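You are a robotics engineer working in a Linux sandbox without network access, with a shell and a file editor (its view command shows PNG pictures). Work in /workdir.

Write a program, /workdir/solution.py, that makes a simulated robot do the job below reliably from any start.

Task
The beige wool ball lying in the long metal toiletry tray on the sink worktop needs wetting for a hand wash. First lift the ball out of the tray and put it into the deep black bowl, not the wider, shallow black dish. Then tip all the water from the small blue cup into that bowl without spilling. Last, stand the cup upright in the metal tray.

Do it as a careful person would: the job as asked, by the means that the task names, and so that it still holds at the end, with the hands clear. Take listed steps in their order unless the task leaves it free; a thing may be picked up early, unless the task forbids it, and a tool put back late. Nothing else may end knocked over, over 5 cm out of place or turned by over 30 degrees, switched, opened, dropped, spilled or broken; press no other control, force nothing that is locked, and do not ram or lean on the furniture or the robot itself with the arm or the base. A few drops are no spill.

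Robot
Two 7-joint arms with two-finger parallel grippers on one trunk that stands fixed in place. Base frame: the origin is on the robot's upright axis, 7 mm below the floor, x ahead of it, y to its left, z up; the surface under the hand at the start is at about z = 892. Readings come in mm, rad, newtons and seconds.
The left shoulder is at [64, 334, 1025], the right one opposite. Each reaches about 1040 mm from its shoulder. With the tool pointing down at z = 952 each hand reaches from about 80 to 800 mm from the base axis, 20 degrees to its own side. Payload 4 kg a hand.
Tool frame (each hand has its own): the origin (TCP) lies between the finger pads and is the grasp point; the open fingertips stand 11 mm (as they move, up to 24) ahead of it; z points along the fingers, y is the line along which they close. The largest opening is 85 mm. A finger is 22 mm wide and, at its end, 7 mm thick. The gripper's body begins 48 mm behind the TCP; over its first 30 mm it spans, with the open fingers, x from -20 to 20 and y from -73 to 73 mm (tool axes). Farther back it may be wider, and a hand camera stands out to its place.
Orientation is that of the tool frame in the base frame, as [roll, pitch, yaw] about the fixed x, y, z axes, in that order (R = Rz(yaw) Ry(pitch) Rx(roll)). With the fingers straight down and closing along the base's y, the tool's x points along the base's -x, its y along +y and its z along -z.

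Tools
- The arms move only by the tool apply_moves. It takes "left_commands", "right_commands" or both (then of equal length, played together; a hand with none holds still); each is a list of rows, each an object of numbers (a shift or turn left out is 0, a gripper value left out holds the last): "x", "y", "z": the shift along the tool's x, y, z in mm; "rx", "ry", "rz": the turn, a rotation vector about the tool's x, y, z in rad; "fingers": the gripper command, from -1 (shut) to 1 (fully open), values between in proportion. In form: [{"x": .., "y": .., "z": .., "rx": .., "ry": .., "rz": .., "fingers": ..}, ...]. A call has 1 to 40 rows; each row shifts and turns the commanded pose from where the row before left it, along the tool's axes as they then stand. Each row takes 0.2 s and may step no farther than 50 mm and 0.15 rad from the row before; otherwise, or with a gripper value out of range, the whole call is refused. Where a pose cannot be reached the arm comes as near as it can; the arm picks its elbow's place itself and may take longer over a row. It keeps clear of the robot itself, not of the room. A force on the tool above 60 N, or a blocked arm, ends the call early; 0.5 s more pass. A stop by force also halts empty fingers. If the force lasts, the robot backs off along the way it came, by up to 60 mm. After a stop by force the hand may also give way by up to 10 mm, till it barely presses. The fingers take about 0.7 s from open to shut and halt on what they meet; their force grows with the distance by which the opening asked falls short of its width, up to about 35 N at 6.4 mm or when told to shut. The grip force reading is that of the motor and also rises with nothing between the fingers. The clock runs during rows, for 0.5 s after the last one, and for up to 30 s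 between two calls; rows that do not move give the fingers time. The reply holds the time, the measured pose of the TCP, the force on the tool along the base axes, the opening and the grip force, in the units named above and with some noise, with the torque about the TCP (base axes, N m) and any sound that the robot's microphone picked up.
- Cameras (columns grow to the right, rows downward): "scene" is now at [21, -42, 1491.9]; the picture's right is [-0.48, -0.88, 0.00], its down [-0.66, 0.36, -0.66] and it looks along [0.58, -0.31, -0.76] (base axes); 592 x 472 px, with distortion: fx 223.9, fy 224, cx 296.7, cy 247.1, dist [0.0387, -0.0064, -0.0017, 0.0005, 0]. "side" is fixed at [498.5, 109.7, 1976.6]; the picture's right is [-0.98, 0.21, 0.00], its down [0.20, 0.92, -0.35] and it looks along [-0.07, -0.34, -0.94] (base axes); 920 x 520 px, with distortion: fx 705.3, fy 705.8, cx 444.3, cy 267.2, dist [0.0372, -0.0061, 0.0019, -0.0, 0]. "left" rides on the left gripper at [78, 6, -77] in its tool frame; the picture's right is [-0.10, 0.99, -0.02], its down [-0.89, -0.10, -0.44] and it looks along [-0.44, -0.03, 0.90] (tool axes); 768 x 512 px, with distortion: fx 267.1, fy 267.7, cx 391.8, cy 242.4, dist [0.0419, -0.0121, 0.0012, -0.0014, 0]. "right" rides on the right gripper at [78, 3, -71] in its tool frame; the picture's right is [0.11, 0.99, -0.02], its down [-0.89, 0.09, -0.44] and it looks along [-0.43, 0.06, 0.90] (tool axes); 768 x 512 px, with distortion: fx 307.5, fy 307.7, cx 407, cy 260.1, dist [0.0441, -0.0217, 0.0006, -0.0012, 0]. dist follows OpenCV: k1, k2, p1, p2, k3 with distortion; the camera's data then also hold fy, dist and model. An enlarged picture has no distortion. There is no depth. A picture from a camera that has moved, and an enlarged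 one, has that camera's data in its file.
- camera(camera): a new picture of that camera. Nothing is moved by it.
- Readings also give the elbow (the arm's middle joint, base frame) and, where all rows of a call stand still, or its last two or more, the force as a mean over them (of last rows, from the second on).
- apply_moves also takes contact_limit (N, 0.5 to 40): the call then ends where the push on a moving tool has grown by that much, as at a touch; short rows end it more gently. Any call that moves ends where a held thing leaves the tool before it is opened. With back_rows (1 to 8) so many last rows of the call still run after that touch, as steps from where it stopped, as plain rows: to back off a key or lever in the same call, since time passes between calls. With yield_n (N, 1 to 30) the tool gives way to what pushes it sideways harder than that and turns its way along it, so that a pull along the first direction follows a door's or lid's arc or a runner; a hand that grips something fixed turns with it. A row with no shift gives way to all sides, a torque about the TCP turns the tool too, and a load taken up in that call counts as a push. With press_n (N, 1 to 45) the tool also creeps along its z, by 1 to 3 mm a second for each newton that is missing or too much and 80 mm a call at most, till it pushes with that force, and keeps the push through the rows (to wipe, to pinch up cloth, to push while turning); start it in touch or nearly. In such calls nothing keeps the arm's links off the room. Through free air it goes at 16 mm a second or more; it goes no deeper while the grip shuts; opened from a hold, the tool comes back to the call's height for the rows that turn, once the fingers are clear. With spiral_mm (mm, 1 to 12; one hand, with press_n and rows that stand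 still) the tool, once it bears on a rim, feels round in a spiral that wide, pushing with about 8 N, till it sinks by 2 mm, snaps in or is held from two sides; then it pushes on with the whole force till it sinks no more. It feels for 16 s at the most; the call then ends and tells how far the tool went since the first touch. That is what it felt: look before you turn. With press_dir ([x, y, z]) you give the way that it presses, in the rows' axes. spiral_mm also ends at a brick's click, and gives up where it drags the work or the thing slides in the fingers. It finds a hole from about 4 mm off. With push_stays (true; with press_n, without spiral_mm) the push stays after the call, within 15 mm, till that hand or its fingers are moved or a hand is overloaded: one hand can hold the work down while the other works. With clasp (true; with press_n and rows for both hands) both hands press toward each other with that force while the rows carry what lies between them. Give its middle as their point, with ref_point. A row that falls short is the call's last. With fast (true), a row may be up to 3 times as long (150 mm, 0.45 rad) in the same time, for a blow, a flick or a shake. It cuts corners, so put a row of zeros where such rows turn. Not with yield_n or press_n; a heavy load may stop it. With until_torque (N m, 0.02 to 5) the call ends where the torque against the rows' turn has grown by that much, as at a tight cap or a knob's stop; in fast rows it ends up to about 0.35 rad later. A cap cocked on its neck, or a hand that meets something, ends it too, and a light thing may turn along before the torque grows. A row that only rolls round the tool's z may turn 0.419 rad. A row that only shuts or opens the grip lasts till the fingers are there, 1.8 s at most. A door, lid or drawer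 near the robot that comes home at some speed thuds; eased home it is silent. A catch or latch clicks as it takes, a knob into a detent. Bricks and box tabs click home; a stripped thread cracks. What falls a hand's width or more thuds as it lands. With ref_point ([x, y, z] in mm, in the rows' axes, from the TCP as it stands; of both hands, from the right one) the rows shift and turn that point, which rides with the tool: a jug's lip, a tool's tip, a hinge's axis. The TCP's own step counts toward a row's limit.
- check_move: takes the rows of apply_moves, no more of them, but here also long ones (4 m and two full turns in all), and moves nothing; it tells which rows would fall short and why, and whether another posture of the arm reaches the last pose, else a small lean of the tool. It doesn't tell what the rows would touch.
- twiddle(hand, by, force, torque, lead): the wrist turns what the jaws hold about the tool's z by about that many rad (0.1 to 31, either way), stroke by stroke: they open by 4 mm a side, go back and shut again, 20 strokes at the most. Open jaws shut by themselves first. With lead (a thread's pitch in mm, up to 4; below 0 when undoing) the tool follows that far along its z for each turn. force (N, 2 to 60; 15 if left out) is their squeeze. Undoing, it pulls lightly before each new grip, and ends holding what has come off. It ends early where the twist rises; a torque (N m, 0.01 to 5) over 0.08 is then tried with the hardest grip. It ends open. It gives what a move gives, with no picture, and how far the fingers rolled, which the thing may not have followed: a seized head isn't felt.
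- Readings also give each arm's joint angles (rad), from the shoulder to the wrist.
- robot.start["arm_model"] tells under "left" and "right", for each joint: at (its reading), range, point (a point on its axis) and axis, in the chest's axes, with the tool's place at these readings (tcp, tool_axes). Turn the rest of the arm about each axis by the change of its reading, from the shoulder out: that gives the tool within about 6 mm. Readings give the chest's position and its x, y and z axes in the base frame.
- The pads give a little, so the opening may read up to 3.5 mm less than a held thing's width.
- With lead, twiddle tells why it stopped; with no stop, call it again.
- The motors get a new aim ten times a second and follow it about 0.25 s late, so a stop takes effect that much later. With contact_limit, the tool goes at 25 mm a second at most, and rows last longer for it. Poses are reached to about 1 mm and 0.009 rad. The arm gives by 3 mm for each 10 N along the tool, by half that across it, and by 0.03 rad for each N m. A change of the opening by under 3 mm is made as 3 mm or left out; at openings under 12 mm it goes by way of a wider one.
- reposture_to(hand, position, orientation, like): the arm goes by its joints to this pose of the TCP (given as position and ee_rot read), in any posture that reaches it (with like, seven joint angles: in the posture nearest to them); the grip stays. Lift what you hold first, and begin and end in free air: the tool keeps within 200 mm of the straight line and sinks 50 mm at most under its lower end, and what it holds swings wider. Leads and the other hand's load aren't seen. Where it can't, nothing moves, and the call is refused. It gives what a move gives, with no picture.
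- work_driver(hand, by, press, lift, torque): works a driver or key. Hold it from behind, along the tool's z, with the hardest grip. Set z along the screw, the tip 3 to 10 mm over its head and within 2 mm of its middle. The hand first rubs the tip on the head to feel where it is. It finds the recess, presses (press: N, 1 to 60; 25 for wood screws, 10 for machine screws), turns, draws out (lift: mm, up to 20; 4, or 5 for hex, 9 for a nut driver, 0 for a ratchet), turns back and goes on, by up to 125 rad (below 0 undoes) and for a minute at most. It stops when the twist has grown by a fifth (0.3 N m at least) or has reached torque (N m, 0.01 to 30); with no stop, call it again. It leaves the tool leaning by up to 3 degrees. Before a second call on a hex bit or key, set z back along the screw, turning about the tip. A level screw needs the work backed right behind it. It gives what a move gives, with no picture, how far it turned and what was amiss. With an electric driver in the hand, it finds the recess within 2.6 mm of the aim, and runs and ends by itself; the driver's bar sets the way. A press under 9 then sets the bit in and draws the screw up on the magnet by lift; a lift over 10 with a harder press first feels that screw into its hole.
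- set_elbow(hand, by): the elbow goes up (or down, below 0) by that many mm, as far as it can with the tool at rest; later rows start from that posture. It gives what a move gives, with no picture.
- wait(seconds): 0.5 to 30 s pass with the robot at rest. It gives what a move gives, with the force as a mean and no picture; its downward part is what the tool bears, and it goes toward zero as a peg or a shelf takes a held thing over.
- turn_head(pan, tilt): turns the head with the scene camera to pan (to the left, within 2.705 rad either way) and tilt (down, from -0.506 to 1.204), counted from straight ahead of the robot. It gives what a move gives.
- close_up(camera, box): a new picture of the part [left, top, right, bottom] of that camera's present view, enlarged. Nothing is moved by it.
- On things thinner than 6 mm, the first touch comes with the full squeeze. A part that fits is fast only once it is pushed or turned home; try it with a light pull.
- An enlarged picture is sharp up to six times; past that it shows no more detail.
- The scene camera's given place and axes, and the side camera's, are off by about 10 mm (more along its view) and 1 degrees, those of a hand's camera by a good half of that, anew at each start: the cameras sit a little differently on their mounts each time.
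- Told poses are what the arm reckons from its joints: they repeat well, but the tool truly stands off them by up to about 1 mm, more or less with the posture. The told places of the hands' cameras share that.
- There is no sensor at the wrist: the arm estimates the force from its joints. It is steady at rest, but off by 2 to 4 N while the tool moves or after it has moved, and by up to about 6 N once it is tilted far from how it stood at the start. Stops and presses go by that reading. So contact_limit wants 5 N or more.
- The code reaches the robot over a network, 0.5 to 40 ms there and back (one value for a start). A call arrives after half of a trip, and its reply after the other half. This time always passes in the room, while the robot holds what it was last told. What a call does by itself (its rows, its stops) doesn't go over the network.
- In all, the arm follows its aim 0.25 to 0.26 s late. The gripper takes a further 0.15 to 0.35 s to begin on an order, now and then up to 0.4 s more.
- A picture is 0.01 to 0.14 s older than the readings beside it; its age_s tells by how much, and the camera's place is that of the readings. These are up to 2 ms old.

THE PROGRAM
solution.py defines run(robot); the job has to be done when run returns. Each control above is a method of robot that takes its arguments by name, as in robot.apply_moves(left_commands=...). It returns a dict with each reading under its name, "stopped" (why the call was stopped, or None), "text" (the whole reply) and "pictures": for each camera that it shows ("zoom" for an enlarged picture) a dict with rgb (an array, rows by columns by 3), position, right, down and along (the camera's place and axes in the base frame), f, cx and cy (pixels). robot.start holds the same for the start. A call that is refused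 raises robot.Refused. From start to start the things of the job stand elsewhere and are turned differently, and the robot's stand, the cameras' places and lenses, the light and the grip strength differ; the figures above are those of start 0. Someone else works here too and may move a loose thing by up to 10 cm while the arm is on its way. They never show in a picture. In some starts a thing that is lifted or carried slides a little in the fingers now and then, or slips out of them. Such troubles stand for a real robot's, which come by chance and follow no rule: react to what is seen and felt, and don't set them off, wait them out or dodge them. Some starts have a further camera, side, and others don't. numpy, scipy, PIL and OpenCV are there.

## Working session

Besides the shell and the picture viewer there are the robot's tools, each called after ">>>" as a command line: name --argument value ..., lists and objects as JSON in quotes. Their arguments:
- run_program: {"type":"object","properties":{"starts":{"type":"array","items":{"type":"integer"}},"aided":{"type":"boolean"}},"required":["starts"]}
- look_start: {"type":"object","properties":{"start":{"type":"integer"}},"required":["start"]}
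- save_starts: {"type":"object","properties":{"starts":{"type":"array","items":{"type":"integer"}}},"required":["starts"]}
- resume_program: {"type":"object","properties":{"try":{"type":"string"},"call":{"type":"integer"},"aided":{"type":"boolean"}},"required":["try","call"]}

Start 0 reads:
time: 0.0
left_position: [375.7, 14.1, 1224.3]
left_ee_rot: [3.141, 0.0, 3.141]
left_contact_force: [0.0, 0.0, 0.0]
left_wrist_torque: [0.0, 0.0, 0.0]
left_width: 85.1
left_finger_force: 0.1
left_joint angles: [0.77, 0.379, -0.026, 0.808, 0.01, 1.955, 2.353]
left_elbow: [174.9, 226.0, 1415.9]
right_position: [314.9, -335.2, 1224.2]
right_ee_rot: [3.141, 0.0, -3.142]
right_contact_force: [0.0, 0.0, 0.0]
right_wrist_torque: [0.0, 0.0, 0.0]
right_width: 85.1
right_finger_force: 0.0
right_joint angles: [1.682, -0.461, 0.93, 1.41, 0.4, 1.988, 2.506]
right_elbow: [88.3, -509.9, 1403.9]
chest position: [0.0, -0.0, 1024.9]
chest axes: [[1.0, 0.0, 0.0], [0.0, 1.0, 0.0], [0.0, 0.0, 1.0]]
head pan, tilt: [-0.499, 0.855]
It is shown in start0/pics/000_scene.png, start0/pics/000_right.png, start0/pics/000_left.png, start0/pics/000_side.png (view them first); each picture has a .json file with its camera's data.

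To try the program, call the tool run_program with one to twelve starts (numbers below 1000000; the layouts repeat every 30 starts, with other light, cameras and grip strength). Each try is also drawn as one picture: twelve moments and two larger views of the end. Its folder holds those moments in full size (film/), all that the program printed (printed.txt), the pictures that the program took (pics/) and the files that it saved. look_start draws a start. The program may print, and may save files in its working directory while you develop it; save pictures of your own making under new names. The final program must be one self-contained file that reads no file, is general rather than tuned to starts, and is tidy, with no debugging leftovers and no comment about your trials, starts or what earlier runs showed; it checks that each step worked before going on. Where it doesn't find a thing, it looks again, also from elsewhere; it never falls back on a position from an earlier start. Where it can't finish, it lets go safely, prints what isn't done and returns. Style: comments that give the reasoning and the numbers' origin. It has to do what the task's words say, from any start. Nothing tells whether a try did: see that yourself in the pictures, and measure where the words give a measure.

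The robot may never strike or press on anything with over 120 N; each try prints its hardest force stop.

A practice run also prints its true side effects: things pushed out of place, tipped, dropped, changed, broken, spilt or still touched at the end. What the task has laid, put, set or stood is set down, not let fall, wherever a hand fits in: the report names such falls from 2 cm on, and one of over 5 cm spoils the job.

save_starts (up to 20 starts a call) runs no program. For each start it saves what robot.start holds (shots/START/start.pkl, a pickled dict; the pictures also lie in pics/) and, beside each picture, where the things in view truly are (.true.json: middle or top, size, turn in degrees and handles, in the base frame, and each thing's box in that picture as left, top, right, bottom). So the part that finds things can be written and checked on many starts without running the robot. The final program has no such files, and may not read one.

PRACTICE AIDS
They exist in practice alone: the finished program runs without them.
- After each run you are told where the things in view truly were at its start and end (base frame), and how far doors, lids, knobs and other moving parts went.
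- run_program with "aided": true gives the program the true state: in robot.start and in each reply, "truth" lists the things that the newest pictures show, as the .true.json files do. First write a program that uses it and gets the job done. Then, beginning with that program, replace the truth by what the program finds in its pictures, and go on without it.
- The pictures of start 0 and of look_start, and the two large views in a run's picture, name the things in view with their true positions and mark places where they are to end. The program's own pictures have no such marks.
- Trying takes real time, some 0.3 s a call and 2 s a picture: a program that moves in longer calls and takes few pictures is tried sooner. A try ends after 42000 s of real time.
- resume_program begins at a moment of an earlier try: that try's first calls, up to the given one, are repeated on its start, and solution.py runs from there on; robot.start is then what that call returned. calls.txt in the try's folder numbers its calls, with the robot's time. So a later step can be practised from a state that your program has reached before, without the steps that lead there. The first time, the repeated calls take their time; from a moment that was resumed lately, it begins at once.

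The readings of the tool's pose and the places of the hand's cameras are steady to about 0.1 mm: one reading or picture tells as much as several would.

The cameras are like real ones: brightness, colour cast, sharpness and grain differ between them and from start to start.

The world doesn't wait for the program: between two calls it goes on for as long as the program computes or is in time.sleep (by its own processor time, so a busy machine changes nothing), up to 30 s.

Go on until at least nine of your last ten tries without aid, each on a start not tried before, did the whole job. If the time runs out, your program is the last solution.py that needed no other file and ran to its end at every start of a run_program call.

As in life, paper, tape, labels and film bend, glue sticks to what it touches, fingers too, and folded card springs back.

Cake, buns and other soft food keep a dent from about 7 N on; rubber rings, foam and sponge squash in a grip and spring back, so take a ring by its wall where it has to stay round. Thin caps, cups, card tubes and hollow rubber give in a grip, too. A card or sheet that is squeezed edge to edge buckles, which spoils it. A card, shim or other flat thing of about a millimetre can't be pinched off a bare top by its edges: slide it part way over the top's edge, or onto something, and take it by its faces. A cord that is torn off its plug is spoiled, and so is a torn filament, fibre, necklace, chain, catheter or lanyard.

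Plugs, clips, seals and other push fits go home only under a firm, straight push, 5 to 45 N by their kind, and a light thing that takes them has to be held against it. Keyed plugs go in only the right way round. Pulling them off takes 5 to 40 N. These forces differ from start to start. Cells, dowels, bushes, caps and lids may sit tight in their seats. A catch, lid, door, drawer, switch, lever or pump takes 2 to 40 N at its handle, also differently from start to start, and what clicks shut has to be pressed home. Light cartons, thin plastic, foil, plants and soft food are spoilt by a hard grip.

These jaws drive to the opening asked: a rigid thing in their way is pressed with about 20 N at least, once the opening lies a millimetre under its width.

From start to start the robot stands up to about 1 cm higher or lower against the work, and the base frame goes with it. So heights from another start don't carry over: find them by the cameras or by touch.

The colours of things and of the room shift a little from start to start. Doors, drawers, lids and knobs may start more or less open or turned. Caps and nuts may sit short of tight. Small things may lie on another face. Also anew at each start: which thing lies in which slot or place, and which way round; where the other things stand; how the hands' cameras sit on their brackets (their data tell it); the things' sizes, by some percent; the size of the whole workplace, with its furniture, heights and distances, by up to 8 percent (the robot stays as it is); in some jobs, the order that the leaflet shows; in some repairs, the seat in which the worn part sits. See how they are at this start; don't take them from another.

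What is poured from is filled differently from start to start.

```bash
cd /workdir; ls -laR . | head -50; cat start0/pics/*.json; nproc; python3 -c "import cv2, scipy, numpy; print(cv2.__version__, scipy.__version__, numpy.__version__)"; pip list 2>/dev/null | head -50
```

```text
.:
total 16
drwxr-xr-x  4 agent agent 4096 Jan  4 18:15 .
drwxr-xr-x 22 root  root  4096 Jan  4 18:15 ..
drwxr-xr-x  2 agent agent 4096 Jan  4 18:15 pics
drwxr-xr-x  3 agent agent 4096 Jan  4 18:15 start0

./pics:
total 8
drwxr-xr-x 2 agent agent 4096 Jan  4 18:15 .
drwxr-xr-x 4 agent agent 4096 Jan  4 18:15 ..

./start0:
total 12
drwxr-xr-x 3 agent agent 4096 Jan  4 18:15 .
drwxr-xr-x 4 agent agent 4096 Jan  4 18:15 ..
drwxr-xr-x 2 agent agent 4096 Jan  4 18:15 pics

./start0/pics:
total 2180
drwxr-xr-x 2 agent agent   4096 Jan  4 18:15 .
drwxr-xr-x 3 agent agent   4096 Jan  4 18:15 ..
-rw-r--r-- 1 agent agent    275 Jan  1  1970 000_left.json
-rw-r--r-- 1 agent agent 594380 Jan  1  1970 000_left.png
-rw-r--r-- 1 agent agent    276 Jan  1  1970 000_right.json
-rw-r--r-- 1 agent agent 450410 Jan  1  1970 000_right.png
-rw-r--r-- 1 agent agent    274 Jan  1  1970 000_scene.json
-rw-r--r-- 1 agent agent 415115 Jan  1  1970 000_scene.png
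-rw-r--r-- 1 agent agent    271 Jan  1  1970 000_side.json
-rw-r--r-- 1 agent agent 738496 Jan  1  1970 000_side.png
{"position": [298.7, 20.0, 1301.6], "right": [0.1018, 0.9947, 0.0157], "down": [0.8919, -0.0982, 0.4414], "along": [0.4406, -0.0309, -0.8972], "f": 267.1, "cx": 391.8, "cy": 242.4, "fy": 267.7, "dist": [0.0419, -0.0121, 0.0012, -0.0014, 0], "model": "radial", "age_s": 0.056}{"position": [237.2, -332.1, 1295.9], "right": [-0.1067, 0.9942, 0.0151], "down": [0.8949, 0.0894, 0.4374], "along": [0.4335, 0.0601, -0.8992], "f": 307.5, "cx": 407.0, "cy": 260.1, "fy": 307.7, "dist": [0.0441, -0.0217, 0.0006, -0.0012, 0], "model": "radial", "age_s": 0.049}{"position": [21.0, -42.0, 1491.9], "right": [-0.4785, -0.8781, 0.0], "down": [-0.663, 0.3613, -0.6556], "along": [0.5757, -0.3137, -0.7551], "f": 223.9, "cx": 296.7, "cy": 247.1, "fy": 224.0, "dist": [0.0387, -0.0064, -0.0017, 0.0005, 0], "model": "radial", "age_s": 0.044}{"position": [498.5, 109.7, 1976.6], "right": [-0.9778, 0.2094, 0.0], "down": [0.1961, 0.9156, -0.351], "along": [-0.0735, -0.3432, -0.9364], "f": 705.3, "cx": 444.3, "cy": 267.2, "fy": 705.8, "dist": [0.0372, -0.0061, 0.0019, -0.0, 0], "model": "radial", "age_s": 0.084}2
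4.12.0 1.16.1 2.3.5
```

View /workdir/start0/pics/000_scene.png

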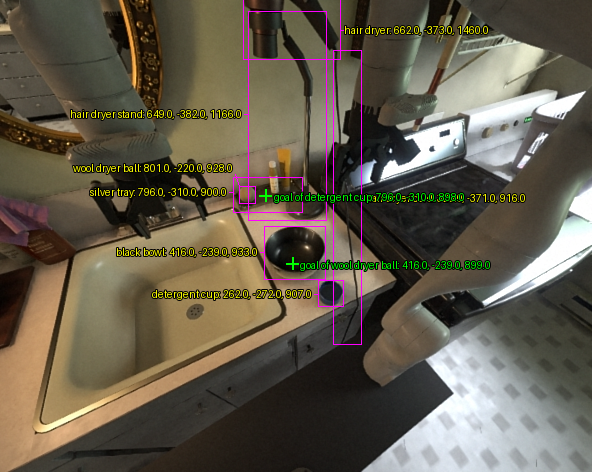

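View /workdir/start0/pics/000_right.png

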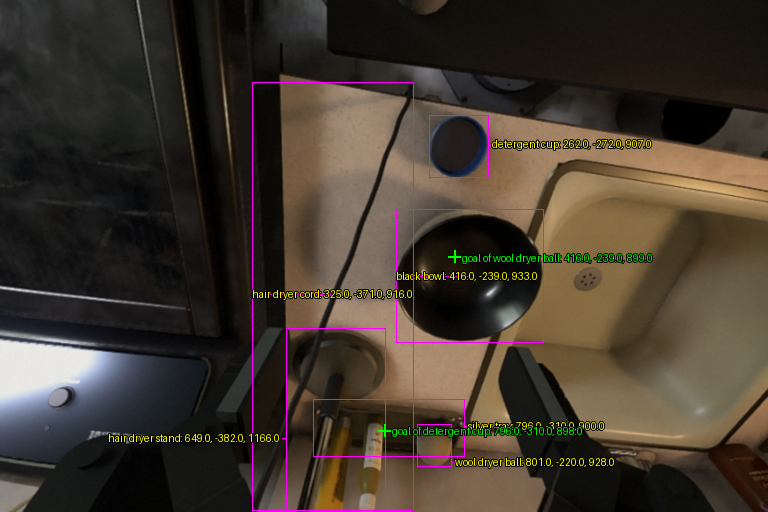

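View /workdir/start0/pics/000_left.png

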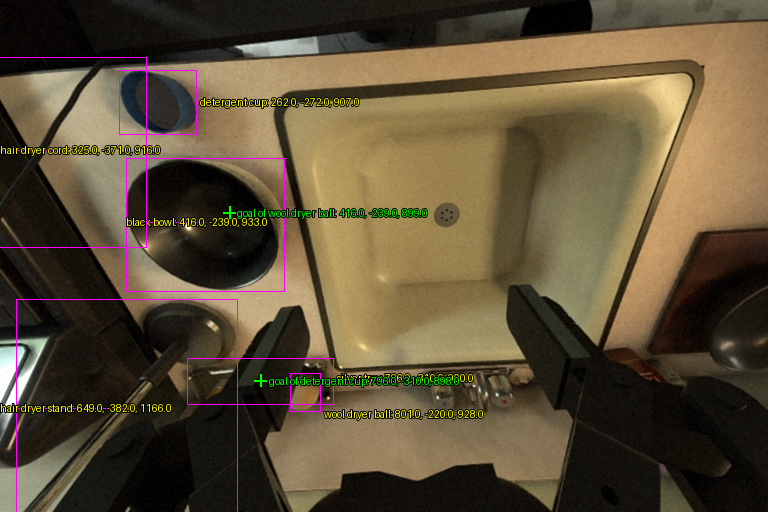

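View /workdir/start0/pics/000_side.png

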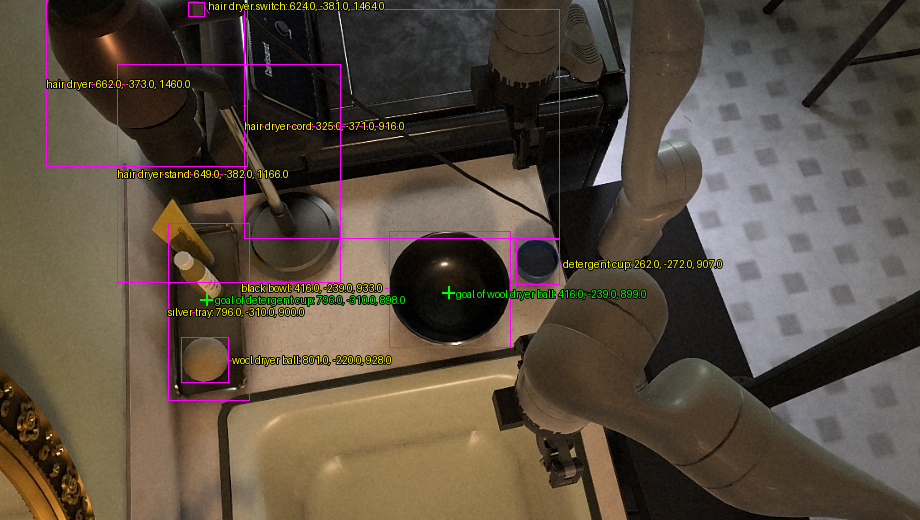

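>>> save_starts --starts '[0,1,2,3,4,5,6,7,8,9,10,11,12,13,14,15,16,17,18,19]'

```text
shots/0: start.pkl, pics/000_scene.true.json, pics/000_right.true.json, pics/000_left.true.json, pics/000_side.true.json
shots/1: start.pkl, pics/000_scene.true.json, pics/000_right.true.json, pics/000_left.true.json, pics/000_side.true.json
shots/2: start.pkl, pics/000_scene.true.json, pics/000_right.true.json, pics/000_left.true.json, pics/000_side.true.json
shots/3: start.pkl, pics/000_scene.true.json, pics/000_right.true.json, pics/000_left.true.json, pics/000_side.true.json
shots/4: start.pkl, pics/000_scene.true.json, pics/000_right.true.json, pics/000_left.true.json, pics/000_side.true.json
shots/5: start.pkl, pics/000_scene.true.json, pics/000_right.true.json, pics/000_left.true.json, pics/000_side.true.json
shots/6: start.pkl, pics/000_scene.true.json, pics/000_right.true.json, pics/000_left.true.json, pics/000_side.true.json
shots/7: start.pkl, pics/000_scene.true.json, pics/000_right.true.json, pics/000_left.true.json, pics/000_side.true.json
shots/8: start.pkl, pics/000_scene.true.json, pics/000_right.true.json, pics/000_left.true.json, pics/000_side.true.json
shots/9: start.pkl, pics/000_scene.true.json, pics/000_right.true.json, pics/000_left.true.json, pics/000_side.true.json
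shots/10: start.pkl, pics/000_scene.true.json, pics/000_right.true.json, pics/000_left.true.json, pics/000_side.true.json
shots/11: start.pkl, pics/000_scene.true.json, pics/000_right.true.json, pics/000_left.true.json, pics/000_side.true.json
shots/12: start.pkl, pics/000_scene.true.json, pics/000_right.true.json, pics/000_left.true.json, pics/000_side.true.json
shots/13: start.pkl, pics/000_scene.true.json, pics/000_right.true.json, pics/000_left.true.json, pics/000_side.true.json
shots/14: start.pkl, pics/000_scene.true.json, pics/000_right.true.json, pics/000_left.true.json, pics/000_side.true.json
shots/15: start.pkl, pics/000_scene.true.json, pics/000_right.true.json, pics/000_left.true.json, pics/000_side.true.json
shots/16: start.pkl, pics/000_scene.true.json, pics/000_right.true.json, pics/000_left.true.json, pics/000_side.true.json
shots/17: start.pkl, pics/000_scene.true.json, pics/000_right.true.json, pics/000_left.true.json, pics/000_side.true.json
shots/18: start.pkl, pics/000_scene.true.json, pics/000_right.true.json, pics/000_left.true.json, pics/000_side.true.json
shots/19: start.pkl, pics/000_scene.true.json, pics/000_right.true.json, pics/000_left.true.json, pics/000_side.true.json
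```

```bash
cd /workdir; ls shots/0 shots/0/pics; cat shots/0/pics/000_side.true.json; echo; cat shots/0/pics/000_scene.true.json; python3 -c "
import pickle
s=pickle.load(open('shots/0/start.pkl','rb'))
for k,v in s.items():
    if k!='pictures': print(k, repr(v)[:3000])
for k,v in s['pictures'].items(): print(k,{a:(b if a!='rgb' else b.shape) for a,b in v.items()})
"
```

```text
shots/0:
pics
start.pkl

shots/0/pics:
000_left.json
000_left.png
000_left.true.json
000_right.json
000_right.png
000_right.true.json
000_scene.json
000_scene.png
000_scene.true.json
000_side.json
000_side.png
000_side.true.json
{"time_s": 0.0, "things": [{"name": "wool dryer ball", "centre": [801.0, -220.0, 928.0], "size": [67.0, 67.0, 66.0], "yaw": -75.0, "tilt": 0, "foot_top_z": [895.0, 961.0], "box": [181, 337, 228, 382]}, {"name": "black bowl", "centre": [416.0, -239.0, 933.0], "size": [185.0, 175.0, 83.0], "yaw": 94.0, "tilt": 0, "foot_top_z": [892.0, 974.0], "box": [389, 231, 510, 347]}, {"name": "detergent cup", "centre": [262.0, -272.0, 907.0], "size": [69.0, 66.0, 30.0], "yaw": 138.0, "tilt": 0, "foot_top_z": [892.0, 922.0], "box": [516, 239, 559, 284]}, {"name": "silver tray", "centre": [796.0, -310.0, 900.0], "size": [108.0, 279.0, 17.0], "yaw": 178.0, "tilt": 0, "foot_top_z": [892.0, 909.0], "box": [168, 223, 249, 400]}, {"name": "hair dryer cord", "centre": [325.0, -371.0, 916.0], "corners": [[599.0, -455.0, 1382.0], [599.0, -455.0, 1382.0], [203.0, -333.0, 846.0], [203.0, -343.0, 395.0]], "top_z": 1382.0, "box": [244, 9, 559, 238]}, {"name": "hair dryer switch", "centre": [624.0, -381.0, 1464.0], "handles": [[622.0, -380.0, 1464.0]], "moves": "slides", "axis": [-0.39, -0.59, -0.71], "now": 0.0, "shut_open": [0.0, 23.0], "box": [188, 2, 204, 16]}, {"name": "hair dryer stand", "centre":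 [649.0, -382.0, 1166.0], "size": [161.0, 215.0, 550.0], "yaw": 177.0, "tilt": 0, "foot_top_z": [892.0, 1441.0], "box": [117, 64, 340, 282]}, {"name": "hair dryer", "centre": [662.0, -373.0, 1460.0], "size": [92.0, 214.0, 189.0], "yaw": 160.0, "tilt": 5, "foot_top_z": [1356.0, 1563.0], "box": [46, -3, 247, 166]}]}
{"time_s": 0.0, "things": [{"name": "wool dryer ball", "centre": [801.0, -220.0, 928.0], "size": [67.0, 67.0, 66.0], "yaw": -75.0, "tilt": 0, "foot_top_z": [895.0, 961.0], "box": [239, 186, 255, 203]}, {"name": "black bowl", "centre": [416.0, -239.0, 933.0], "size": [185.0, 175.0, 83.0], "yaw": 94.0, "tilt": 0, "foot_top_z": [892.0, 974.0], "box": [264, 226, 325, 279]}, {"name": "detergent cup", "centre": [262.0, -272.0, 907.0], "size": [69.0, 66.0, 30.0], "yaw": 138.0, "tilt": 0, "foot_top_z": [892.0, 922.0], "box": [318, 280, 343, 306]}, {"name": "silver tray", "centre": [796.0, -310.0, 900.0], "size": [108.0, 279.0, 17.0], "yaw": 178.0, "tilt": 0, "foot_top_z": [892.0, 909.0], "box": [233, 177, 302, 212]}, {"name": "hair dryer cord", "centre": [325.0, -371.0, 916.0], "corners": [[599.0, -455.0, 1382.0], [599.0, -455.0, 1382.0], [203.0, -333.0, 846.0], [203.0, -343.0, 395.0]], "top_z": 1382.0, "box": [333, 50, 361, 344]}, {"name": "hair dryer switch", "centre": [624.0, -381.0, 1464.0], "handles": [[622.0, -380.0, 1464.0]], "moves": "slides", "axis": [-0.39, -0.59, -0.71], "now": 0.0, "shut_open": [0.0, 23.0]}, {"name": "hair dryer stand", "centre": [649.0, -382.0, 1166.0], "size": [161.0, 215.0, 550.0], "yaw": 177.0, "tilt": 0, "foot_top_z": [892.0, 1441.0], "box": [248, 11, 326, 220]}, {"name": "hair dryer", "centre": [662.0, -373.0, 1460.0], "size": [92.0, 214.0, 189.0], "yaw": 160.0, "tilt": 5, "foot_top_z": [1356.0, 1563.0], "box": [243, -2, 340, 59]}]}stopped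 None
text 'time: 0.0\nleft_position: [375.7, 14.1, 1224.3]\nleft_ee_rot: [3.141, 0.0, 3.141]\nleft_contact_force: [0.0, 0.0, 0.0]\nleft_wrist_torque: [0.0, 0.0, 0.0]\nleft_width: 85.1\nleft_finger_force: 0.1\nleft_joint angles: [0.77, 0.379, -0.026, 0.808, 0.01, 1.955, 2.353]\nleft_elbow: [174.9, 226.0, 1415.9]\nright_position: [314.9, -335.2, 1224.2]\nright_ee_rot: [3.141, 0.0, -3.142]\nright_contact_force: [0.0, 0.0, 0.0]\nright_wrist_torque: [0.0, 0.0, 0.0]\nright_width: 85.1\nright_finger_force: 0.0\nright_joint angles: [1.682, -0.461, 0.93, 1.41, 0.4, 1.988, 2.506]\nright_elbow: [88.3, -509.9, 1403.9]\nchest position: [0.0, -0.0, 1024.9]\nchest axes: [[1.0, 0.0, 0.0], [0.0, 1.0, 0.0], [0.0, 0.0, 1.0]]\nhead pan, tilt: [-0.499, 0.855]'
time 0.0
left_position [375.7, 14.1, 1224.3]
left_ee_rot [3.141, 0.0, 3.141]
left_contact_force [0.0, 0.0, 0.0]
left_wrist_torque [0.0, 0.0, 0.0]
left_width 85.1
left_finger_force 0.1
left_joint angles [0.77, 0.379, -0.026, 0.808, 0.01, 1.955, 2.353]
left_elbow [174.9, 226.0, 1415.9]
right_position [314.9, -335.2, 1224.2]
right_ee_rot [3.141, 0.0, -3.142]
right_contact_force [0.0, 0.0, 0.0]
right_wrist_torque [0.0, 0.0, 0.0]
right_width 85.1
right_finger_force 0.0
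right_joint angles [1.682, -0.461, 0.93, 1.41, 0.4, 1.988, 2.506]
right_elbow [88.3, -509.9, 1403.9]
chest position [0.0, -0.0, 1024.9]
chest axes [[1.0, 0.0, 0.0], [0.0, 1.0, 0.0], [0.0, 0.0, 1.0]]
head pan, tilt [-0.499, 0.855]
arm_model {'left': {'at': [0.76917, 0.37821, -0.02548, 0.80826, 0.0103, 1.95512, 2.35253], 'range': [[-3.05433, 3.05433], [-2.19911, 2.19911], [-3.05433, 3.05433], [0.03491, 2.53073], [-3.05433, 3.05433], [-2.04204, 2.04204], [-3.05433, 3.05433]], 'point': [[60.0, 330.0, -128.4], [63.7, 333.9, 0.0], [124.0, 284.4, 195.5], [175.3, 225.9, 391.1], [306.9, 84.3, 469.3], [375.9, 14.4, 509.0], [375.8, 14.3, 341.5]], 'axis': [[0.0, 0.0, -1.0], [0.6956, 0.7185, 0.0], [0.2654, -0.2569, 0.9293], [0.7124, 0.7017, -0.0094], [0.6531, -0.658, 0.3749], [0.7097, 0.7045, 0.0001], [0.0001, 0.0001, -1.0]], 'slides': [False, False, False, False, False, False, False], 'tcp': [375.8, 14.3, 199.5], 'tool_axes': [[-1.0, 0.0, -0.0001], [0.0001, 1.0, 0.0001], [0.0001, 0.0001, -1.0]]}, 'right': {'at': [1.6825, -0.45989, 0.93061, 1.41005, 0.4002, 1.98828, 2.50542], 'range': [[-3.05433, 3.05433], [-2.19911, 2.19911], [-3.05433, 3.05433], [0.03491, 2.53073], [-3.05433, 3.05433], [-2.04204, 2.04204], [-3.05433, 3.05433]], 'point': [[60.0, -330.0, -128.4], [65.3, -329.4, 0.0], [82.1, -421.5, 188.5], [88.2, -510.2, 379.3], [237.3, -392.9, 466.0], [315.1, -335.3, 508.9], [315.0, -335.2, 341.5]], 'axis': [[0.0, 0.0, 1.0], [-0.9938, -0.1115, 0.0], [-0.0495, 0.4411, -0.8961], [-0.6738, 0.6476, 0.356], [-0.7357, -0.5428, -0.4052], [-0.5936, 0.8048, -0.0002], [0.0002, 0.0003, 1.0]], 'slides': [False, False, False, False, False, False, False], 'tcp': [314.9, -335.2, 199.4], 'tool_axes': [[-1.0, 0.0006, 0.0002], [0.0006, 1.0, -0.0003], [-0.0002, -0.0003, -1.0]]}}
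scene {'position': array([  21. ,  -42. , 1491.9]), 'right': array([-0.4785, -0.8781,  0.    ]), 'down': array([-0.663 ,  0.3613, -0.6556]), 'along': array([ 0.5757, -0.3137, -0.7551]), 'f': 223.9, 'cx': 296.7, 'cy': 247.1, 'fy': 224.0, 'dist': array([ 0.0387, -0.0064, -0.0017,  0.0005,  0.    ]), 'model': 'radial', 'age_s': 0.044, 'rgb': (472, 592, 3)}
right {'position': array([ 237.2, -332.1, 1295.9]), 'right': array([-0.1067,  0.9942,  0.0151]), 'down': array([0.8949, 0.0894, 0.4374]), 'along': array([ 0.4335,  0.0601, -0.8992]), 'f': 307.5, 'cx': 407.0, 'cy': 260.1, 'fy': 307.7, 'dist': array([ 0.0441, -0.0217,  0.0006, -0.0012,  0.    ]), 'model': 'radial', 'age_s': 0.049, 'rgb': (512, 768, 3)}
left {'position': array([ 298.7,   20. , 1301.6]), 'right': array([0.1018, 0.9947, 0.0157]), 'down': array([ 0.8919, -0.0982,  0.4414]), 'along': array([ 0.4406, -0.0309, -0.8972]), 'f': 267.1, 'cx': 391.8, 'cy': 242.4, 'fy': 267.7, 'dist': array([ 0.0419, -0.0121,  0.0012, -0.0014,  0.    ]), 'model': 'radial', 'age_s': 0.056, 'rgb': (512, 768, 3)}
side {'position': array([ 498.5,  109.7, 1976.6]), 'right': array([-0.9778,  0.2094,  0.    ]), 'down': array([ 0.1961,  0.9156, -0.351 ]), 'along': array([-0.0735, -0.3432, -0.9364]), 'f': 705.3, 'cx': 444.3, 'cy': 267.2, 'fy': 705.8, 'dist': array([ 0.0372, -0.0061,  0.0019, -0.    ,  0.    ]), 'model': 'radial', 'age_s': 0.084, 'rgb': (520, 920, 3)}
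```

```bash
cd /workdir; mkdir -p dev; cat > dev/common.py <<'E'
import pickle, json, glob, os, numpy as np, cv2
def load(i):
    s=pickle.load(open(f'/workdir/shots/{i}/start.pkl','rb'))
    T={}
    for f in glob.glob(f'/workdir/shots/{i}/pics/*.true.json'):
        for t in json.load(open(f))['things']:
            T[t['name']]=t
    return s,T
E
cd dev; python3 -c "
from common import *
for i in range(20):
    s,T=load(i)
    print(i, list(s['pictures']), s['left_position'], s['right_position'], s['head pan, tilt'], s['chest position'])
    for n,t in T.items():
        if 'switch' in n: continue
        print('    ',n,t['centre'],t.get('size'),t.get('yaw'),t.get('foot_top_z'),t.get('corners',''))
"
```

```text
0 ['scene', 'right', 'left', 'side'] [375.7, 14.1, 1224.3] [314.9, -335.2, 1224.2] [-0.499, 0.855] [0.0, -0.0, 1024.9]
     wool dryer ball [801.0, -220.0, 928.0] [67.0, 67.0, 66.0] -75.0 [895.0, 961.0] 
     black bowl [416.0, -239.0, 933.0] [185.0, 175.0, 83.0] 94.0 [892.0, 974.0] 
     detergent cup [262.0, -272.0, 907.0] [69.0, 66.0, 30.0] 138.0 [892.0, 922.0] 
     silver tray [796.0, -310.0, 900.0] [108.0, 279.0, 17.0] 178.0 [892.0, 909.0] 
     hair dryer cord [325.0, -371.0, 916.0] None None None [[599.0, -455.0, 1382.0], [599.0, -455.0, 1382.0], [203.0, -333.0, 846.0], [203.0, -343.0, 395.0]]
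     hair dryer stand [649.0, -382.0, 1166.0] [161.0, 215.0, 550.0] 177.0 [892.0, 1441.0] 
     hair dryer [662.0, -373.0, 1460.0] [92.0, 214.0, 189.0] 160.0 [1356.0, 1563.0] 
1 ['scene', 'right', 'left', 'side'] [460.0, -1.4, 1202.7] [359.2, -407.5, 1203.0] [-0.6, 0.831] [-0.0, 0.1, 1024.7]
     wool dryer ball [813.0, -235.0, 907.0] [66.0, 66.0, 65.0] 124.0 [875.0, 940.0] 
     black bowl [443.0, -380.0, 912.0] [183.0, 174.0, 82.0] -114.0 [871.0, 953.0] 
     detergent cup [291.0, -191.0, 886.0] [69.0, 65.0, 30.0] -20.0 [871.0, 901.0] 
     silver tray [804.0, -325.0, 879.0] [107.0, 277.0, 17.0] 178.0 [871.0, 888.0] 
     hair dryer cord [338.0, -379.0, 895.0] None None None [[609.0, -465.0, 1357.0], [609.0, -465.0, 1357.0], [217.0, -340.0, 825.0], [217.0, -350.0, 378.0]]
     hair dryer stand [660.0, -394.0, 1144.0] [160.0, 214.0, 546.0] 177.0 [871.0, 1417.0] 
     hair dryer [672.0, -385.0, 1435.0] [92.0, 213.0, 188.0] 159.0 [1332.0, 1537.0] 
     faucet spout [797.0, 109.0, 969.0] None None None 
     washing machine power button [599.0, -732.0, 1009.0] None None None 
2 ['scene', 'right', 'left', 'side'] [373.4, 335.2, 1129.7] [373.3, -335.5, 1129.1] [-0.405, 0.775] [-0.0, -0.1, 1024.9]
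     wool dryer ball [905.0, -157.0, 990.0] [71.0, 71.0, 70.0] -88.0 [955.0, 1025.0] 
     black bowl [594.0, -202.0, 995.0] [197.0, 187.0, 88.0] -179.0 [951.0, 1039.0] 
     detergent cup [417.0, -111.0, 967.0] [74.0, 70.0, 32.0] 97.0 [951.0, 984.0] 
     silver tray [916.0, -234.0, 960.0] [115.0, 298.0, 18.0] -179.0 [951.0, 969.0] 
     hair dryer cord [418.0, -327.0, 977.0] None None None [[715.0, -400.0, 1474.0], [715.0, -400.0, 1474.0], [286.0, -294.0, 902.0], [287.0, -305.0, 421.0]]
     hair drawer [518.0, -256.0, 816.0] None None None 
     hair dryer stand [764.0, -320.0, 1244.0] [172.0, 230.0, 587.0] -179.0 [951.0, 1538.0] 
3 ['scene', 'right', 'left', 'side'] [373.3, 335.5, 1129.3] [374.0, -336.1, 1129.1] [-0.642, 0.712] [0.1, -0.1, 1024.7]
     wool dryer ball [899.0, -170.0, 988.0] [71.0, 71.0, 70.0] 29.0 [953.0, 1023.0] 
     black bowl [539.0, -401.0, 993.0] [197.0, 187.0, 88.0] 171.0 [949.0, 1037.0] 
     detergent cup [553.0, -196.0, 965.0] [74.0, 70.0, 32.0] -2.0 [949.0, 981.0] 
     silver tray [901.0, -246.0, 958.0] [115.0, 297.0, 18.0] -175.0 [949.0, 968.0] 
     hair dryer cord [412.0, -377.0, 975.0] None None None [[713.0, -426.0, 1472.0], [713.0, -426.0, 1472.0], [278.0, -354.0, 900.0], [280.0, -364.0, 420.0]]
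     hair drawer [506.0, -298.0, 814.0] None None None 
     hair dryer stand [757.0, -343.0, 1242.0] [172.0, 230.0, 586.0] -175.0 [949.0, 1535.0] 
4 ['scene', 'right', 'left', 'side'] [375.6, -20.4, 1215.6] [301.2, -347.0, 1215.3] [-0.232, 0.84] [-0.1, 0.1, 1024.9]
     wool dryer ball [775.0, -270.0, 920.0] [66.0, 66.0, 65.0] 62.0 [888.0, 953.0] 
     black bowl [452.0, -274.0, 925.0] [183.0, 174.0, 82.0] 82.0 [884.0, 966.0] 
     detergent cup [298.0, -203.0, 899.0] [68.0, 65.0, 30.0] 6.0 [884.0, 914.0] 
     silver tray [779.0, -338.0, 892.0] [106.0, 276.0, 17.0] 177.0 [884.0, 901.0] 
     hair dryer cord [312.0, -396.0, 908.0] None None None [[582.0, -481.0, 1369.0], [582.0, -481.0, 1369.0], [192.0, -357.0, 839.0], [192.0, -367.0, 393.0]]
     hair dryer stand [632.0, -410.0, 1156.0] [160.0, 213.0, 544.0] 177.0 [884.0, 1428.0] 
     hair dryer [645.0, -401.0, 1446.0] [91.0, 212.0, 187.0] 159.0 [1343.0, 1548.0] 
5 ['scene', 'right', 'left', 'side'] [373.5, 335.4, 1129.3] [300.0, -348.4, 1236.5] [-0.309, 0.773] [-0.0, 0.1, 1024.8]
     wool dryer ball [804.0, -212.0, 940.0] [68.0, 68.0, 67.0] 136.0 [907.0, 973.0] 
     black bowl [509.0, -253.0, 945.0] [187.0, 178.0, 84.0] 180.0 [903.0, 986.0] 
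     detergent cup [343.0, -229.0, 918.0] [70.0, 67.0, 30.0] 140.0 [903.0, 933.0] 
     silver tray [815.0, -288.0, 911.0] [109.0, 283.0, 18.0] 180.0 [903.0, 920.0] 
     hair dryer cord [341.0, -370.0, 927.0] None None None [[622.0, -443.0, 1399.0], [622.0, -443.0, 1399.0], [216.0, -337.0, 856.0], [216.0, -347.0, 399.0]]
     hair dryer stand [670.0, -367.0, 1181.0] [164.0, 218.0, 558.0] 180.0 [903.0, 1460.0] 
6 ['scene', 'right', 'left', 'side'] [373.8, 335.2, 1129.6] [374.1, -335.5, 1129.4] [-0.489, 0.86] [-0.0, 0.1, 1024.9]
     wool dryer ball [937.0, -70.0, 1014.0] [73.0, 73.0, 72.0] 0.0 [978.0, 1050.0] 
     black bowl [575.0, -333.0, 1019.0] [201.0, 192.0, 90.0] 15.0 [974.0, 1064.0] 
     detergent cup [398.0, -146.0, 990.0] [76.0, 72.0, 33.0] -118.0 [974.0, 1007.0] 
     silver tray [946.0, -166.0, 984.0] [117.0, 304.0, 19.0] -171.0 [974.0, 993.0] 
     hair dryer cord [452.0, -302.0, 1000.0] None None None [[761.0, -348.0, 1509.0], [761.0, -348.0, 1509.0], [314.0, -281.0, 924.0], [316.0, -292.0, 432.0]]
     hair drawer [546.0, -220.0, 836.0] None None None 
     hair dryer stand [804.0, -262.0, 1274.0] [176.0, 235.0, 600.0] -174.0 [974.0, 1574.0] 
7 ['scene', 'right', 'left', 'side'] [459.3, 20.8, 1189.9] [299.7, -226.9, 1219.2] [-0.293, 0.723] [0.0, -0.0, 1024.8]
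     wool dryer ball [818.0, -127.0, 895.0] [65.0, 65.0, 64.0] 109.0 [863.0, 927.0] 
     black bowl [533.0, -210.0, 899.0] [180.0, 172.0, 81.0] -174.0 [859.0, 940.0] 
     detergent cup [321.0, -216.0, 873.0] [68.0, 64.0, 29.0] 18.0 [859.0, 888.0] 
     silver tray [832.0, -219.0, 867.0] [105.0, 272.0, 17.0] -174.0 [859.0, 876.0] 
     hair dryer cord [382.0, -338.0, 882.0] None None None [[659.0, -382.0, 1338.0], [659.0, -382.0, 1338.0], [259.0, -318.0, 814.0], [261.0, -328.0, 374.0]]
     faucet spout [757.0, 204.0, 955.0] None None None 
     hair dryer [709.0, -294.0, 1414.0] [90.0, 210.0, 185.0] 168.0 [1313.0, 1515.0] 
8 ['scene', 'right', 'left', 'side'] [373.8, 335.2, 1129.6] [374.3, -335.7, 1129.2] [-0.396, 0.866] [-0.1, 0.0, 1024.7]
     wool dryer ball [873.0, -67.0, 1013.0] [73.0, 73.0, 72.0] 66.0 [977.0, 1049.0] 
     black bowl [563.0, -138.0, 1018.0] [201.0, 192.0, 90.0] -174.0 [973.0, 1063.0] 
     detergent cup [347.0, -124.0, 989.0] [76.0, 72.0, 33.0] 165.0 [973.0, 1005.0] 
     silver tray [896.0, -143.0, 982.0] [117.0, 304.0, 19.0] -173.0 [973.0, 992.0] 
     hair dryer cord [397.0, -284.0, 999.0] None None None [[707.0, -327.0, 1507.0], [707.0, -327.0, 1507.0], [260.0, -264.0, 923.0], [262.0, -274.0, 431.0]]
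     hair drawer [491.0, -201.0, 835.0] None None None 
     hair dryer stand [749.0, -241.0, 1273.0] [176.0, 235.0, 600.0] -174.0 [973.0, 1573.0] 
     faucet spout [806.0, 329.0, 1080.0] None None None 
9 ['scene', 'right', 'left', 'side'] [374.0, 335.3, 1129.6] [499.1, -335.3, 1129.3] [-0.168, 0.698] [0.0, 0.1, 1024.8]
     wool dryer ball [885.0, -240.0, 1033.0] [75.0, 75.0, 74.0] -24.0 [996.0, 1070.0] 
     black bowl [555.0, -244.0, 1038.0] [207.0, 197.0, 93.0] 173.0 [992.0, 1085.0] 
     detergent cup [378.0, -170.0, 1009.0] [78.0, 74.0, 34.0] 104.0 [992.0, 1026.0] 
     silver tray [887.0, -321.0, 1002.0] [121.0, 313.0, 19.0] 173.0 [992.0, 1011.0] 
     hair dryer cord [356.0, -352.0, 1019.0] None None None [[655.0, -467.0, 1542.0], [655.0, -467.0, 1542.0], [222.0, -299.0, 941.0], [222.0, -310.0, 435.0]]
     hair dryer stand [717.0, -390.0, 1300.0] [181.0, 242.0, 617.0] 173.0 [992.0, 1609.0] 
     hair drawer [469.0, -290.0, 850.0] None None None 
     hair oil bottle [875.0, -352.0, 1074.0] [39.0, 39.0, 155.0] -117.0 [996.0, 1151.0] 
     hand cream tube [882.0, -418.0, 1096.0] [62.0, 43.0, 199.0] -132.0 [996.0, 1195.0] 
10 ['scene', 'right', 'left', 'side'] [398.4, 418.7, 1182.8] [354.8, -410.8, 1210.2] [-0.48, 0.977] [-0.1, 0.0, 1024.8]
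     wool dryer ball [750.0, -256.0, 888.0] [64.0, 64.0, 63.0] -63.0 [857.0, 920.0] 
     black bowl [403.0, -346.0, 892.0] [177.0, 168.0, 79.0] 69.0 [853.0, 932.0] 
     detergent cup [236.0, -272.0, 867.0] [66.0, 63.0, 29.0] 35.0 [853.0, 882.0] 
     silver tray [749.0, -323.0, 861.0] [103.0, 267.0, 17.0] 178.0 [853.0, 869.0] 
     hair dryer cord [300.0, -369.0, 876.0] None None None [[561.0, -453.0, 1323.0], [561.0, -453.0, 1323.0], [184.0, -330.0, 809.0], [184.0, -340.0, 377.0]]
     hair dryer [623.0, -376.0, 1397.0] [88.0, 206.0, 182.0] 159.0 [1298.0, 1496.0] 
     hair dryer stand [611.0, -384.0, 1116.0] [155.0, 206.0, 527.0] 177.0 [853.0, 1380.0] 
     curling iron [501.0, -766.0, 1381.0] [38.0, 123.0, 552.0] 177.0 [1103.0, 1658.0] 
     washing machine power button [551.0, -711.0, 987.0] None None None 
     face cloth [784.0, 394.0, 1003.0] None None None [[779.0, 316.0, 999.0], [849.0, 419.0, 998.0], [794.0, 469.0, 994.0], [721.0, 365.0, 997.0]]
     black dish [669.0, 591.0, 892.0] [206.0, 196.0, 48.0] 177.0 [868.0, 916.0] 
11 ['scene', 'right', 'left', 'side'] [376.3, -10.1, 1210.4] [336.7, -314.3, 1210.1] [-0.379, 0.89] [0.0, 0.0, 1024.7]
     wool dryer ball [805.0, -277.0, 915.0] [66.0, 66.0, 65.0] 109.0 [883.0, 947.0] 
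     black bowl [512.0, -293.0, 919.0] [182.0, 173.0, 81.0] 176.0 [879.0, 960.0] 
     detergent cup [282.0, -190.0, 894.0] [68.0, 65.0, 30.0] 150.0 [879.0, 908.0] 
     silver tray [806.0, -348.0, 887.0] [106.0, 275.0, 17.0] 176.0 [879.0, 896.0] 
     hair dryer cord [341.0, -394.0, 903.0] None None None [[608.0, -484.0, 1361.0], [608.0, -484.0, 1361.0], [222.0, -353.0, 834.0], [222.0, -363.0, 390.0]]
     hair dryer stand [660.0, -415.0, 1149.0] [159.0, 212.0, 541.0] 176.0 [879.0, 1420.0] 
     hair dryer [672.0, -406.0, 1438.0] [91.0, 211.0, 186.0] 158.0 [1336.0, 1540.0] 
12 ['scene', 'right', 'left', 'side'] [373.8, 335.3, 1129.1] [498.8, -335.6, 1129.4] [-0.618, 0.902] [-0.0, -0.1, 1024.9]
     wool dryer ball [840.0, -195.0, 985.0] [72.0, 72.0, 71.0] 103.0 [949.0, 1020.0] 
     black bowl [452.0, -407.0, 990.0] [199.0, 189.0, 89.0] -64.0 [945.0, 1034.0] 
     detergent cup [281.0, -203.0, 961.0] [75.0, 71.0, 32.0] -50.0 [945.0, 977.0] 
     silver tray [850.0, -292.0, 955.0] [116.0, 300.0, 19.0] -179.0 [945.0, 964.0] 
     hair dryer stand [693.0, -380.0, 1241.0] [174.0, 232.0, 592.0] -179.0 [945.0, 1537.0] 
     hair dryer cord [344.0, -388.0, 971.0] None None None [[644.0, -460.0, 1473.0], [644.0, -460.0, 1473.0], [211.0, -354.0, 896.0], [212.0, -365.0, 411.0]]
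     hair drawer [445.0, -316.0, 809.0] None None None 
     hair oil bottle [842.0, -323.0, 1023.0] [36.0, 36.0, 148.0] -109.0 [949.0, 1097.0] 
     hand cream tube [858.0, -385.0, 1051.0] [61.0, 42.0, 202.0] -124.0 [949.0, 1152.0] 
     washing machine power button [653.0, -751.0, 1095.0] None None None 
13 ['scene', 'right', 'left', 'side'] [372.3, 56.1, 1219.7] [330.0, -320.1, 1219.9] [-0.553, 0.773] [-0.2, 0.0, 1024.8]
     wool dryer ball [780.0, -111.0, 924.0] [67.0, 67.0, 66.0] -11.0 [891.0, 957.0] 
     black bowl [457.0, -203.0, 928.0] [185.0, 176.0, 83.0] -90.0 [887.0, 970.0] 
     detergent cup [272.0, -229.0, 902.0] [70.0, 66.0, 30.0] 30.0 [887.0, 917.0] 
     silver tray [801.0, -182.0, 895.0] [108.0, 280.0, 17.0] -175.0 [887.0, 904.0] 
     hair dryer cord [338.0, -308.0, 911.0] None None None [[622.0, -358.0, 1379.0], [622.0, -358.0, 1379.0], [212.0, -286.0, 841.0], [214.0, -295.0, 388.0]]
     hair dryer stand [663.0, -280.0, 1163.0] [162.0, 216.0, 552.0] -176.0 [887.0, 1439.0] 
     hair dryer [674.0, -269.0, 1457.0] [93.0, 215.0, 190.0] 167.0 [1353.0, 1561.0] 
14 ['scene', 'right', 'left', 'side'] [459.1, 5.8, 1211.1] [341.4, -306.8, 1212.6] [-0.288, 0.969] [0.0, -0.0, 1024.8]
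     wool dryer ball [771.0, -218.0, 916.0] [67.0, 67.0, 66.0] -47.0 [883.0, 949.0] 
     black bowl [483.0, -275.0, 920.0] [185.0, 176.0, 83.0] -178.0 [879.0, 962.0] 
     detergent cup [268.0, -203.0, 894.0] [69.0, 66.0, 30.0] -161.0 [879.0, 909.0] 
     silver tray [786.0, -297.0, 888.0] [108.0, 279.0, 17.0] -178.0 [879.0, 896.0] 
     hair dryer cord [322.0, -398.0, 903.0] None None None [[602.0, -458.0, 1369.0], [602.0, -458.0, 1369.0], [197.0, -370.0, 833.0], [199.0, -380.0, 382.0]]
     faucet spout [736.0, 136.0, 978.0] None None None 
     hair dryer stand [646.0, -381.0, 1154.0] [162.0, 215.0, 550.0] -178.0 [879.0, 1429.0] 
     hair dryer [658.0, -371.0, 1447.0] [92.0, 215.0, 189.0] 165.0 [1344.0, 1551.0] 
15 ['scene', 'right', 'left', 'side'] [459.3, -24.0, 1188.7] [354.9, -411.6, 1188.5] [-0.557, 0.833] [0.1, 0.1, 1024.8]
     wool dryer ball [788.0, -222.0, 894.0] [65.0, 65.0, 64.0] -164.0 [861.0, 926.0] 
     black bowl [434.0, -328.0, 898.0] [180.0, 171.0, 81.0] -23.0 [858.0, 938.0] 
     detergent cup [364.0, -160.0, 873.0] [67.0, 64.0, 29.0] -98.0 [858.0, 888.0] 
     silver tray [801.0, -300.0, 866.0] [105.0, 272.0, 17.0] 178.0 [858.0, 875.0] 
     hair dryer cord [342.0, -359.0, 881.0] None None None [[609.0, -441.0, 1335.0], [609.0, -441.0, 1335.0], [224.0, -322.0, 813.0], [224.0, -332.0, 374.0]]
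     hair dryer stand [659.0, -370.0, 1126.0] [157.0, 210.0, 536.0] 177.0 [858.0, 1394.0] 
     hair dryer [671.0, -361.0, 1411.0] [90.0, 209.0, 185.0] 160.0 [1310.0, 1512.0] 
     washing machine power button [603.0, -703.0, 994.0] None None None 
     faucet spout [788.0, 124.0, 954.0] None None None 
     curling iron [553.0, -760.0, 1394.0] [39.0, 125.0, 561.0] 178.0 [1112.0, 1676.0] 
16 ['scene', 'right', 'left', 'side'] [373.8, 335.2, 1129.6] [374.5, -335.3, 1129.7] [-0.578, 0.707] [-0.2, -0.1, 1024.8]
     wool dryer ball [917.0, -265.0, 1002.0] [73.0, 73.0, 72.0] -175.0 [967.0, 1038.0] 
     black bowl [510.0, -279.0, 1007.0] [201.0, 191.0, 90.0] 87.0 [962.0, 1052.0] 
     detergent cup [328.0, -271.0, 979.0] [75.0, 72.0, 33.0] 170.0 [962.0, 995.0] 
     silver tray [908.0, -365.0, 972.0] [117.0, 304.0, 19.0] 177.0 [962.0, 981.0] 
     hair dryer cord [395.0, -420.0, 989.0] None None None [[691.0, -519.0, 1496.0], [691.0, -519.0, 1496.0], [264.0, -375.0, 912.0], [264.0, -385.0, 422.0]]
     hair drawer [503.0, -356.0, 825.0] None None None 
     hair dryer stand [748.0, -442.0, 1262.0] [176.0, 234.0, 599.0] 176.0 [962.0, 1561.0] 
17 ['scene', 'right', 'left', 'side'] [375.2, -26.4, 1224.1] [338.3, -425.3, 1224.8] [-0.103, 0.773] [-0.1, 0.0, 1024.8]
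     wool dryer ball [794.0, -248.0, 928.0] [68.0, 68.0, 67.0] 1.0 [895.0, 961.0] 
     black bowl [496.0, -270.0, 933.0] [187.0, 178.0, 84.0] 176.0 [891.0, 975.0] 
     detergent cup [307.0, -267.0, 906.0] [70.0, 67.0, 30.0] 87.0 [891.0, 921.0] 
     silver tray [790.0, -330.0, 899.0] [109.0, 283.0, 18.0] -179.0 [891.0, 908.0] 
     hair dryer cord [320.0, -375.0, 915.0] None None None [[596.0, -467.0, 1388.0], [596.0, -467.0, 1388.0], [198.0, -334.0, 844.0], [198.0, -344.0, 387.0]]
     hair dryer stand [649.0, -395.0, 1170.0] [164.0, 218.0, 558.0] 176.0 [891.0, 1448.0] 
     hair dryer [662.0, -386.0, 1467.0] [94.0, 218.0, 192.0] 159.0 [1362.0, 1572.0] 
     washing machine power button [582.0, -740.0, 1032.0] None None None 
18 ['scene', 'right', 'left', 'side'] [373.8, 335.3, 1129.4] [374.1, -334.7, 1129.5] [-0.405, 0.67] [0.0, 0.0, 1024.7]
     wool dryer ball [917.0, -224.0, 1023.0] [75.0, 75.0, 73.0] 146.0 [987.0, 1060.0] 
     black bowl [504.0, -391.0, 1028.0] [206.0, 196.0, 92.0] -117.0 [982.0, 1075.0] 
     detergent cup [398.0, -176.0, 999.0] [77.0, 74.0, 33.0] 152.0 [982.0, 1016.0] 
     silver tray [916.0, -324.0, 992.0] [120.0, 311.0, 19.0] 179.0 [982.0, 1002.0] 
     hair dryer cord [391.0, -401.0, 1009.0] None None None [[699.0, -489.0, 1529.0], [699.0, -489.0, 1529.0], [255.0, -362.0, 931.0], [256.0, -372.0, 428.0]]
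     hair drawer [499.0, -331.0, 841.0] None None None 
     hair dryer stand [754.0, -407.0, 1289.0] [180.0, 240.0, 614.0] 178.0 [982.0, 1596.0] 
19 ['scene', 'right', 'left', 'side'] [374.2, 36.4, 1249.8] [345.2, -420.0, 1226.0] [-0.639, 0.728] [-0.1, 0.0, 1024.8]
     wool dryer ball [773.0, -155.0, 902.0] [65.0, 65.0, 64.0] -18.0 [869.0, 934.0] 
     black bowl [456.0, -240.0, 906.0] [180.0, 171.0, 81.0] 9.0 [866.0, 946.0] 
     detergent cup [292.0, -272.0, 880.0] [68.0, 64.0, 29.0] -171.0 [866.0, 895.0] 
     silver tray [792.0, -245.0, 874.0] [105.0, 272.0, 17.0] -176.0 [866.0, 883.0] 
     hair dryer cord [339.0, -350.0, 889.0] None None None [[613.0, -407.0, 1344.0], [613.0, -407.0, 1344.0], [217.0, -323.0, 821.0], [218.0, -333.0, 381.0]]
     hair dryer stand [656.0, -333.0, 1134.0] [158.0, 210.0, 537.0] -178.0 [866.0, 1403.0] 
     hair dryer [667.0, -323.0, 1421.0] [90.0, 210.0, 185.0] 165.0 [1320.0, 1522.0] 
     curling iron [585.0, -731.0, 1404.0] [39.0, 126.0, 562.0] -177.0 [1121.0, 1686.0] 
     washing machine power button [629.0, -671.0, 1002.0] None None None 
```

```bash
cd /workdir/dev; python3 -c "
from common import *
for cam,sz in (('side',(640,362)),('scene',(592,472)),('right',(600,400))):
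  for part in range(2):
    ims=[]
    for i in range(part*10,part*10+9):
        s,T=load(i)
        im=cv2.resize(s['pictures'][cam]['rgb'][:,:,::-1],sz,interpolation=cv2.INTER_AREA)
        cv2.putText(im,str(i),(5,25),0,0.9,(0,255,255),2)
        ims.append(im)
    cv2.imwrite(f'm_{cam}{part}.png',np.vstack([np.hstack(ims[k*3:k*3+3]) for k in range(3)]))
"
```

```text
(no output)
```

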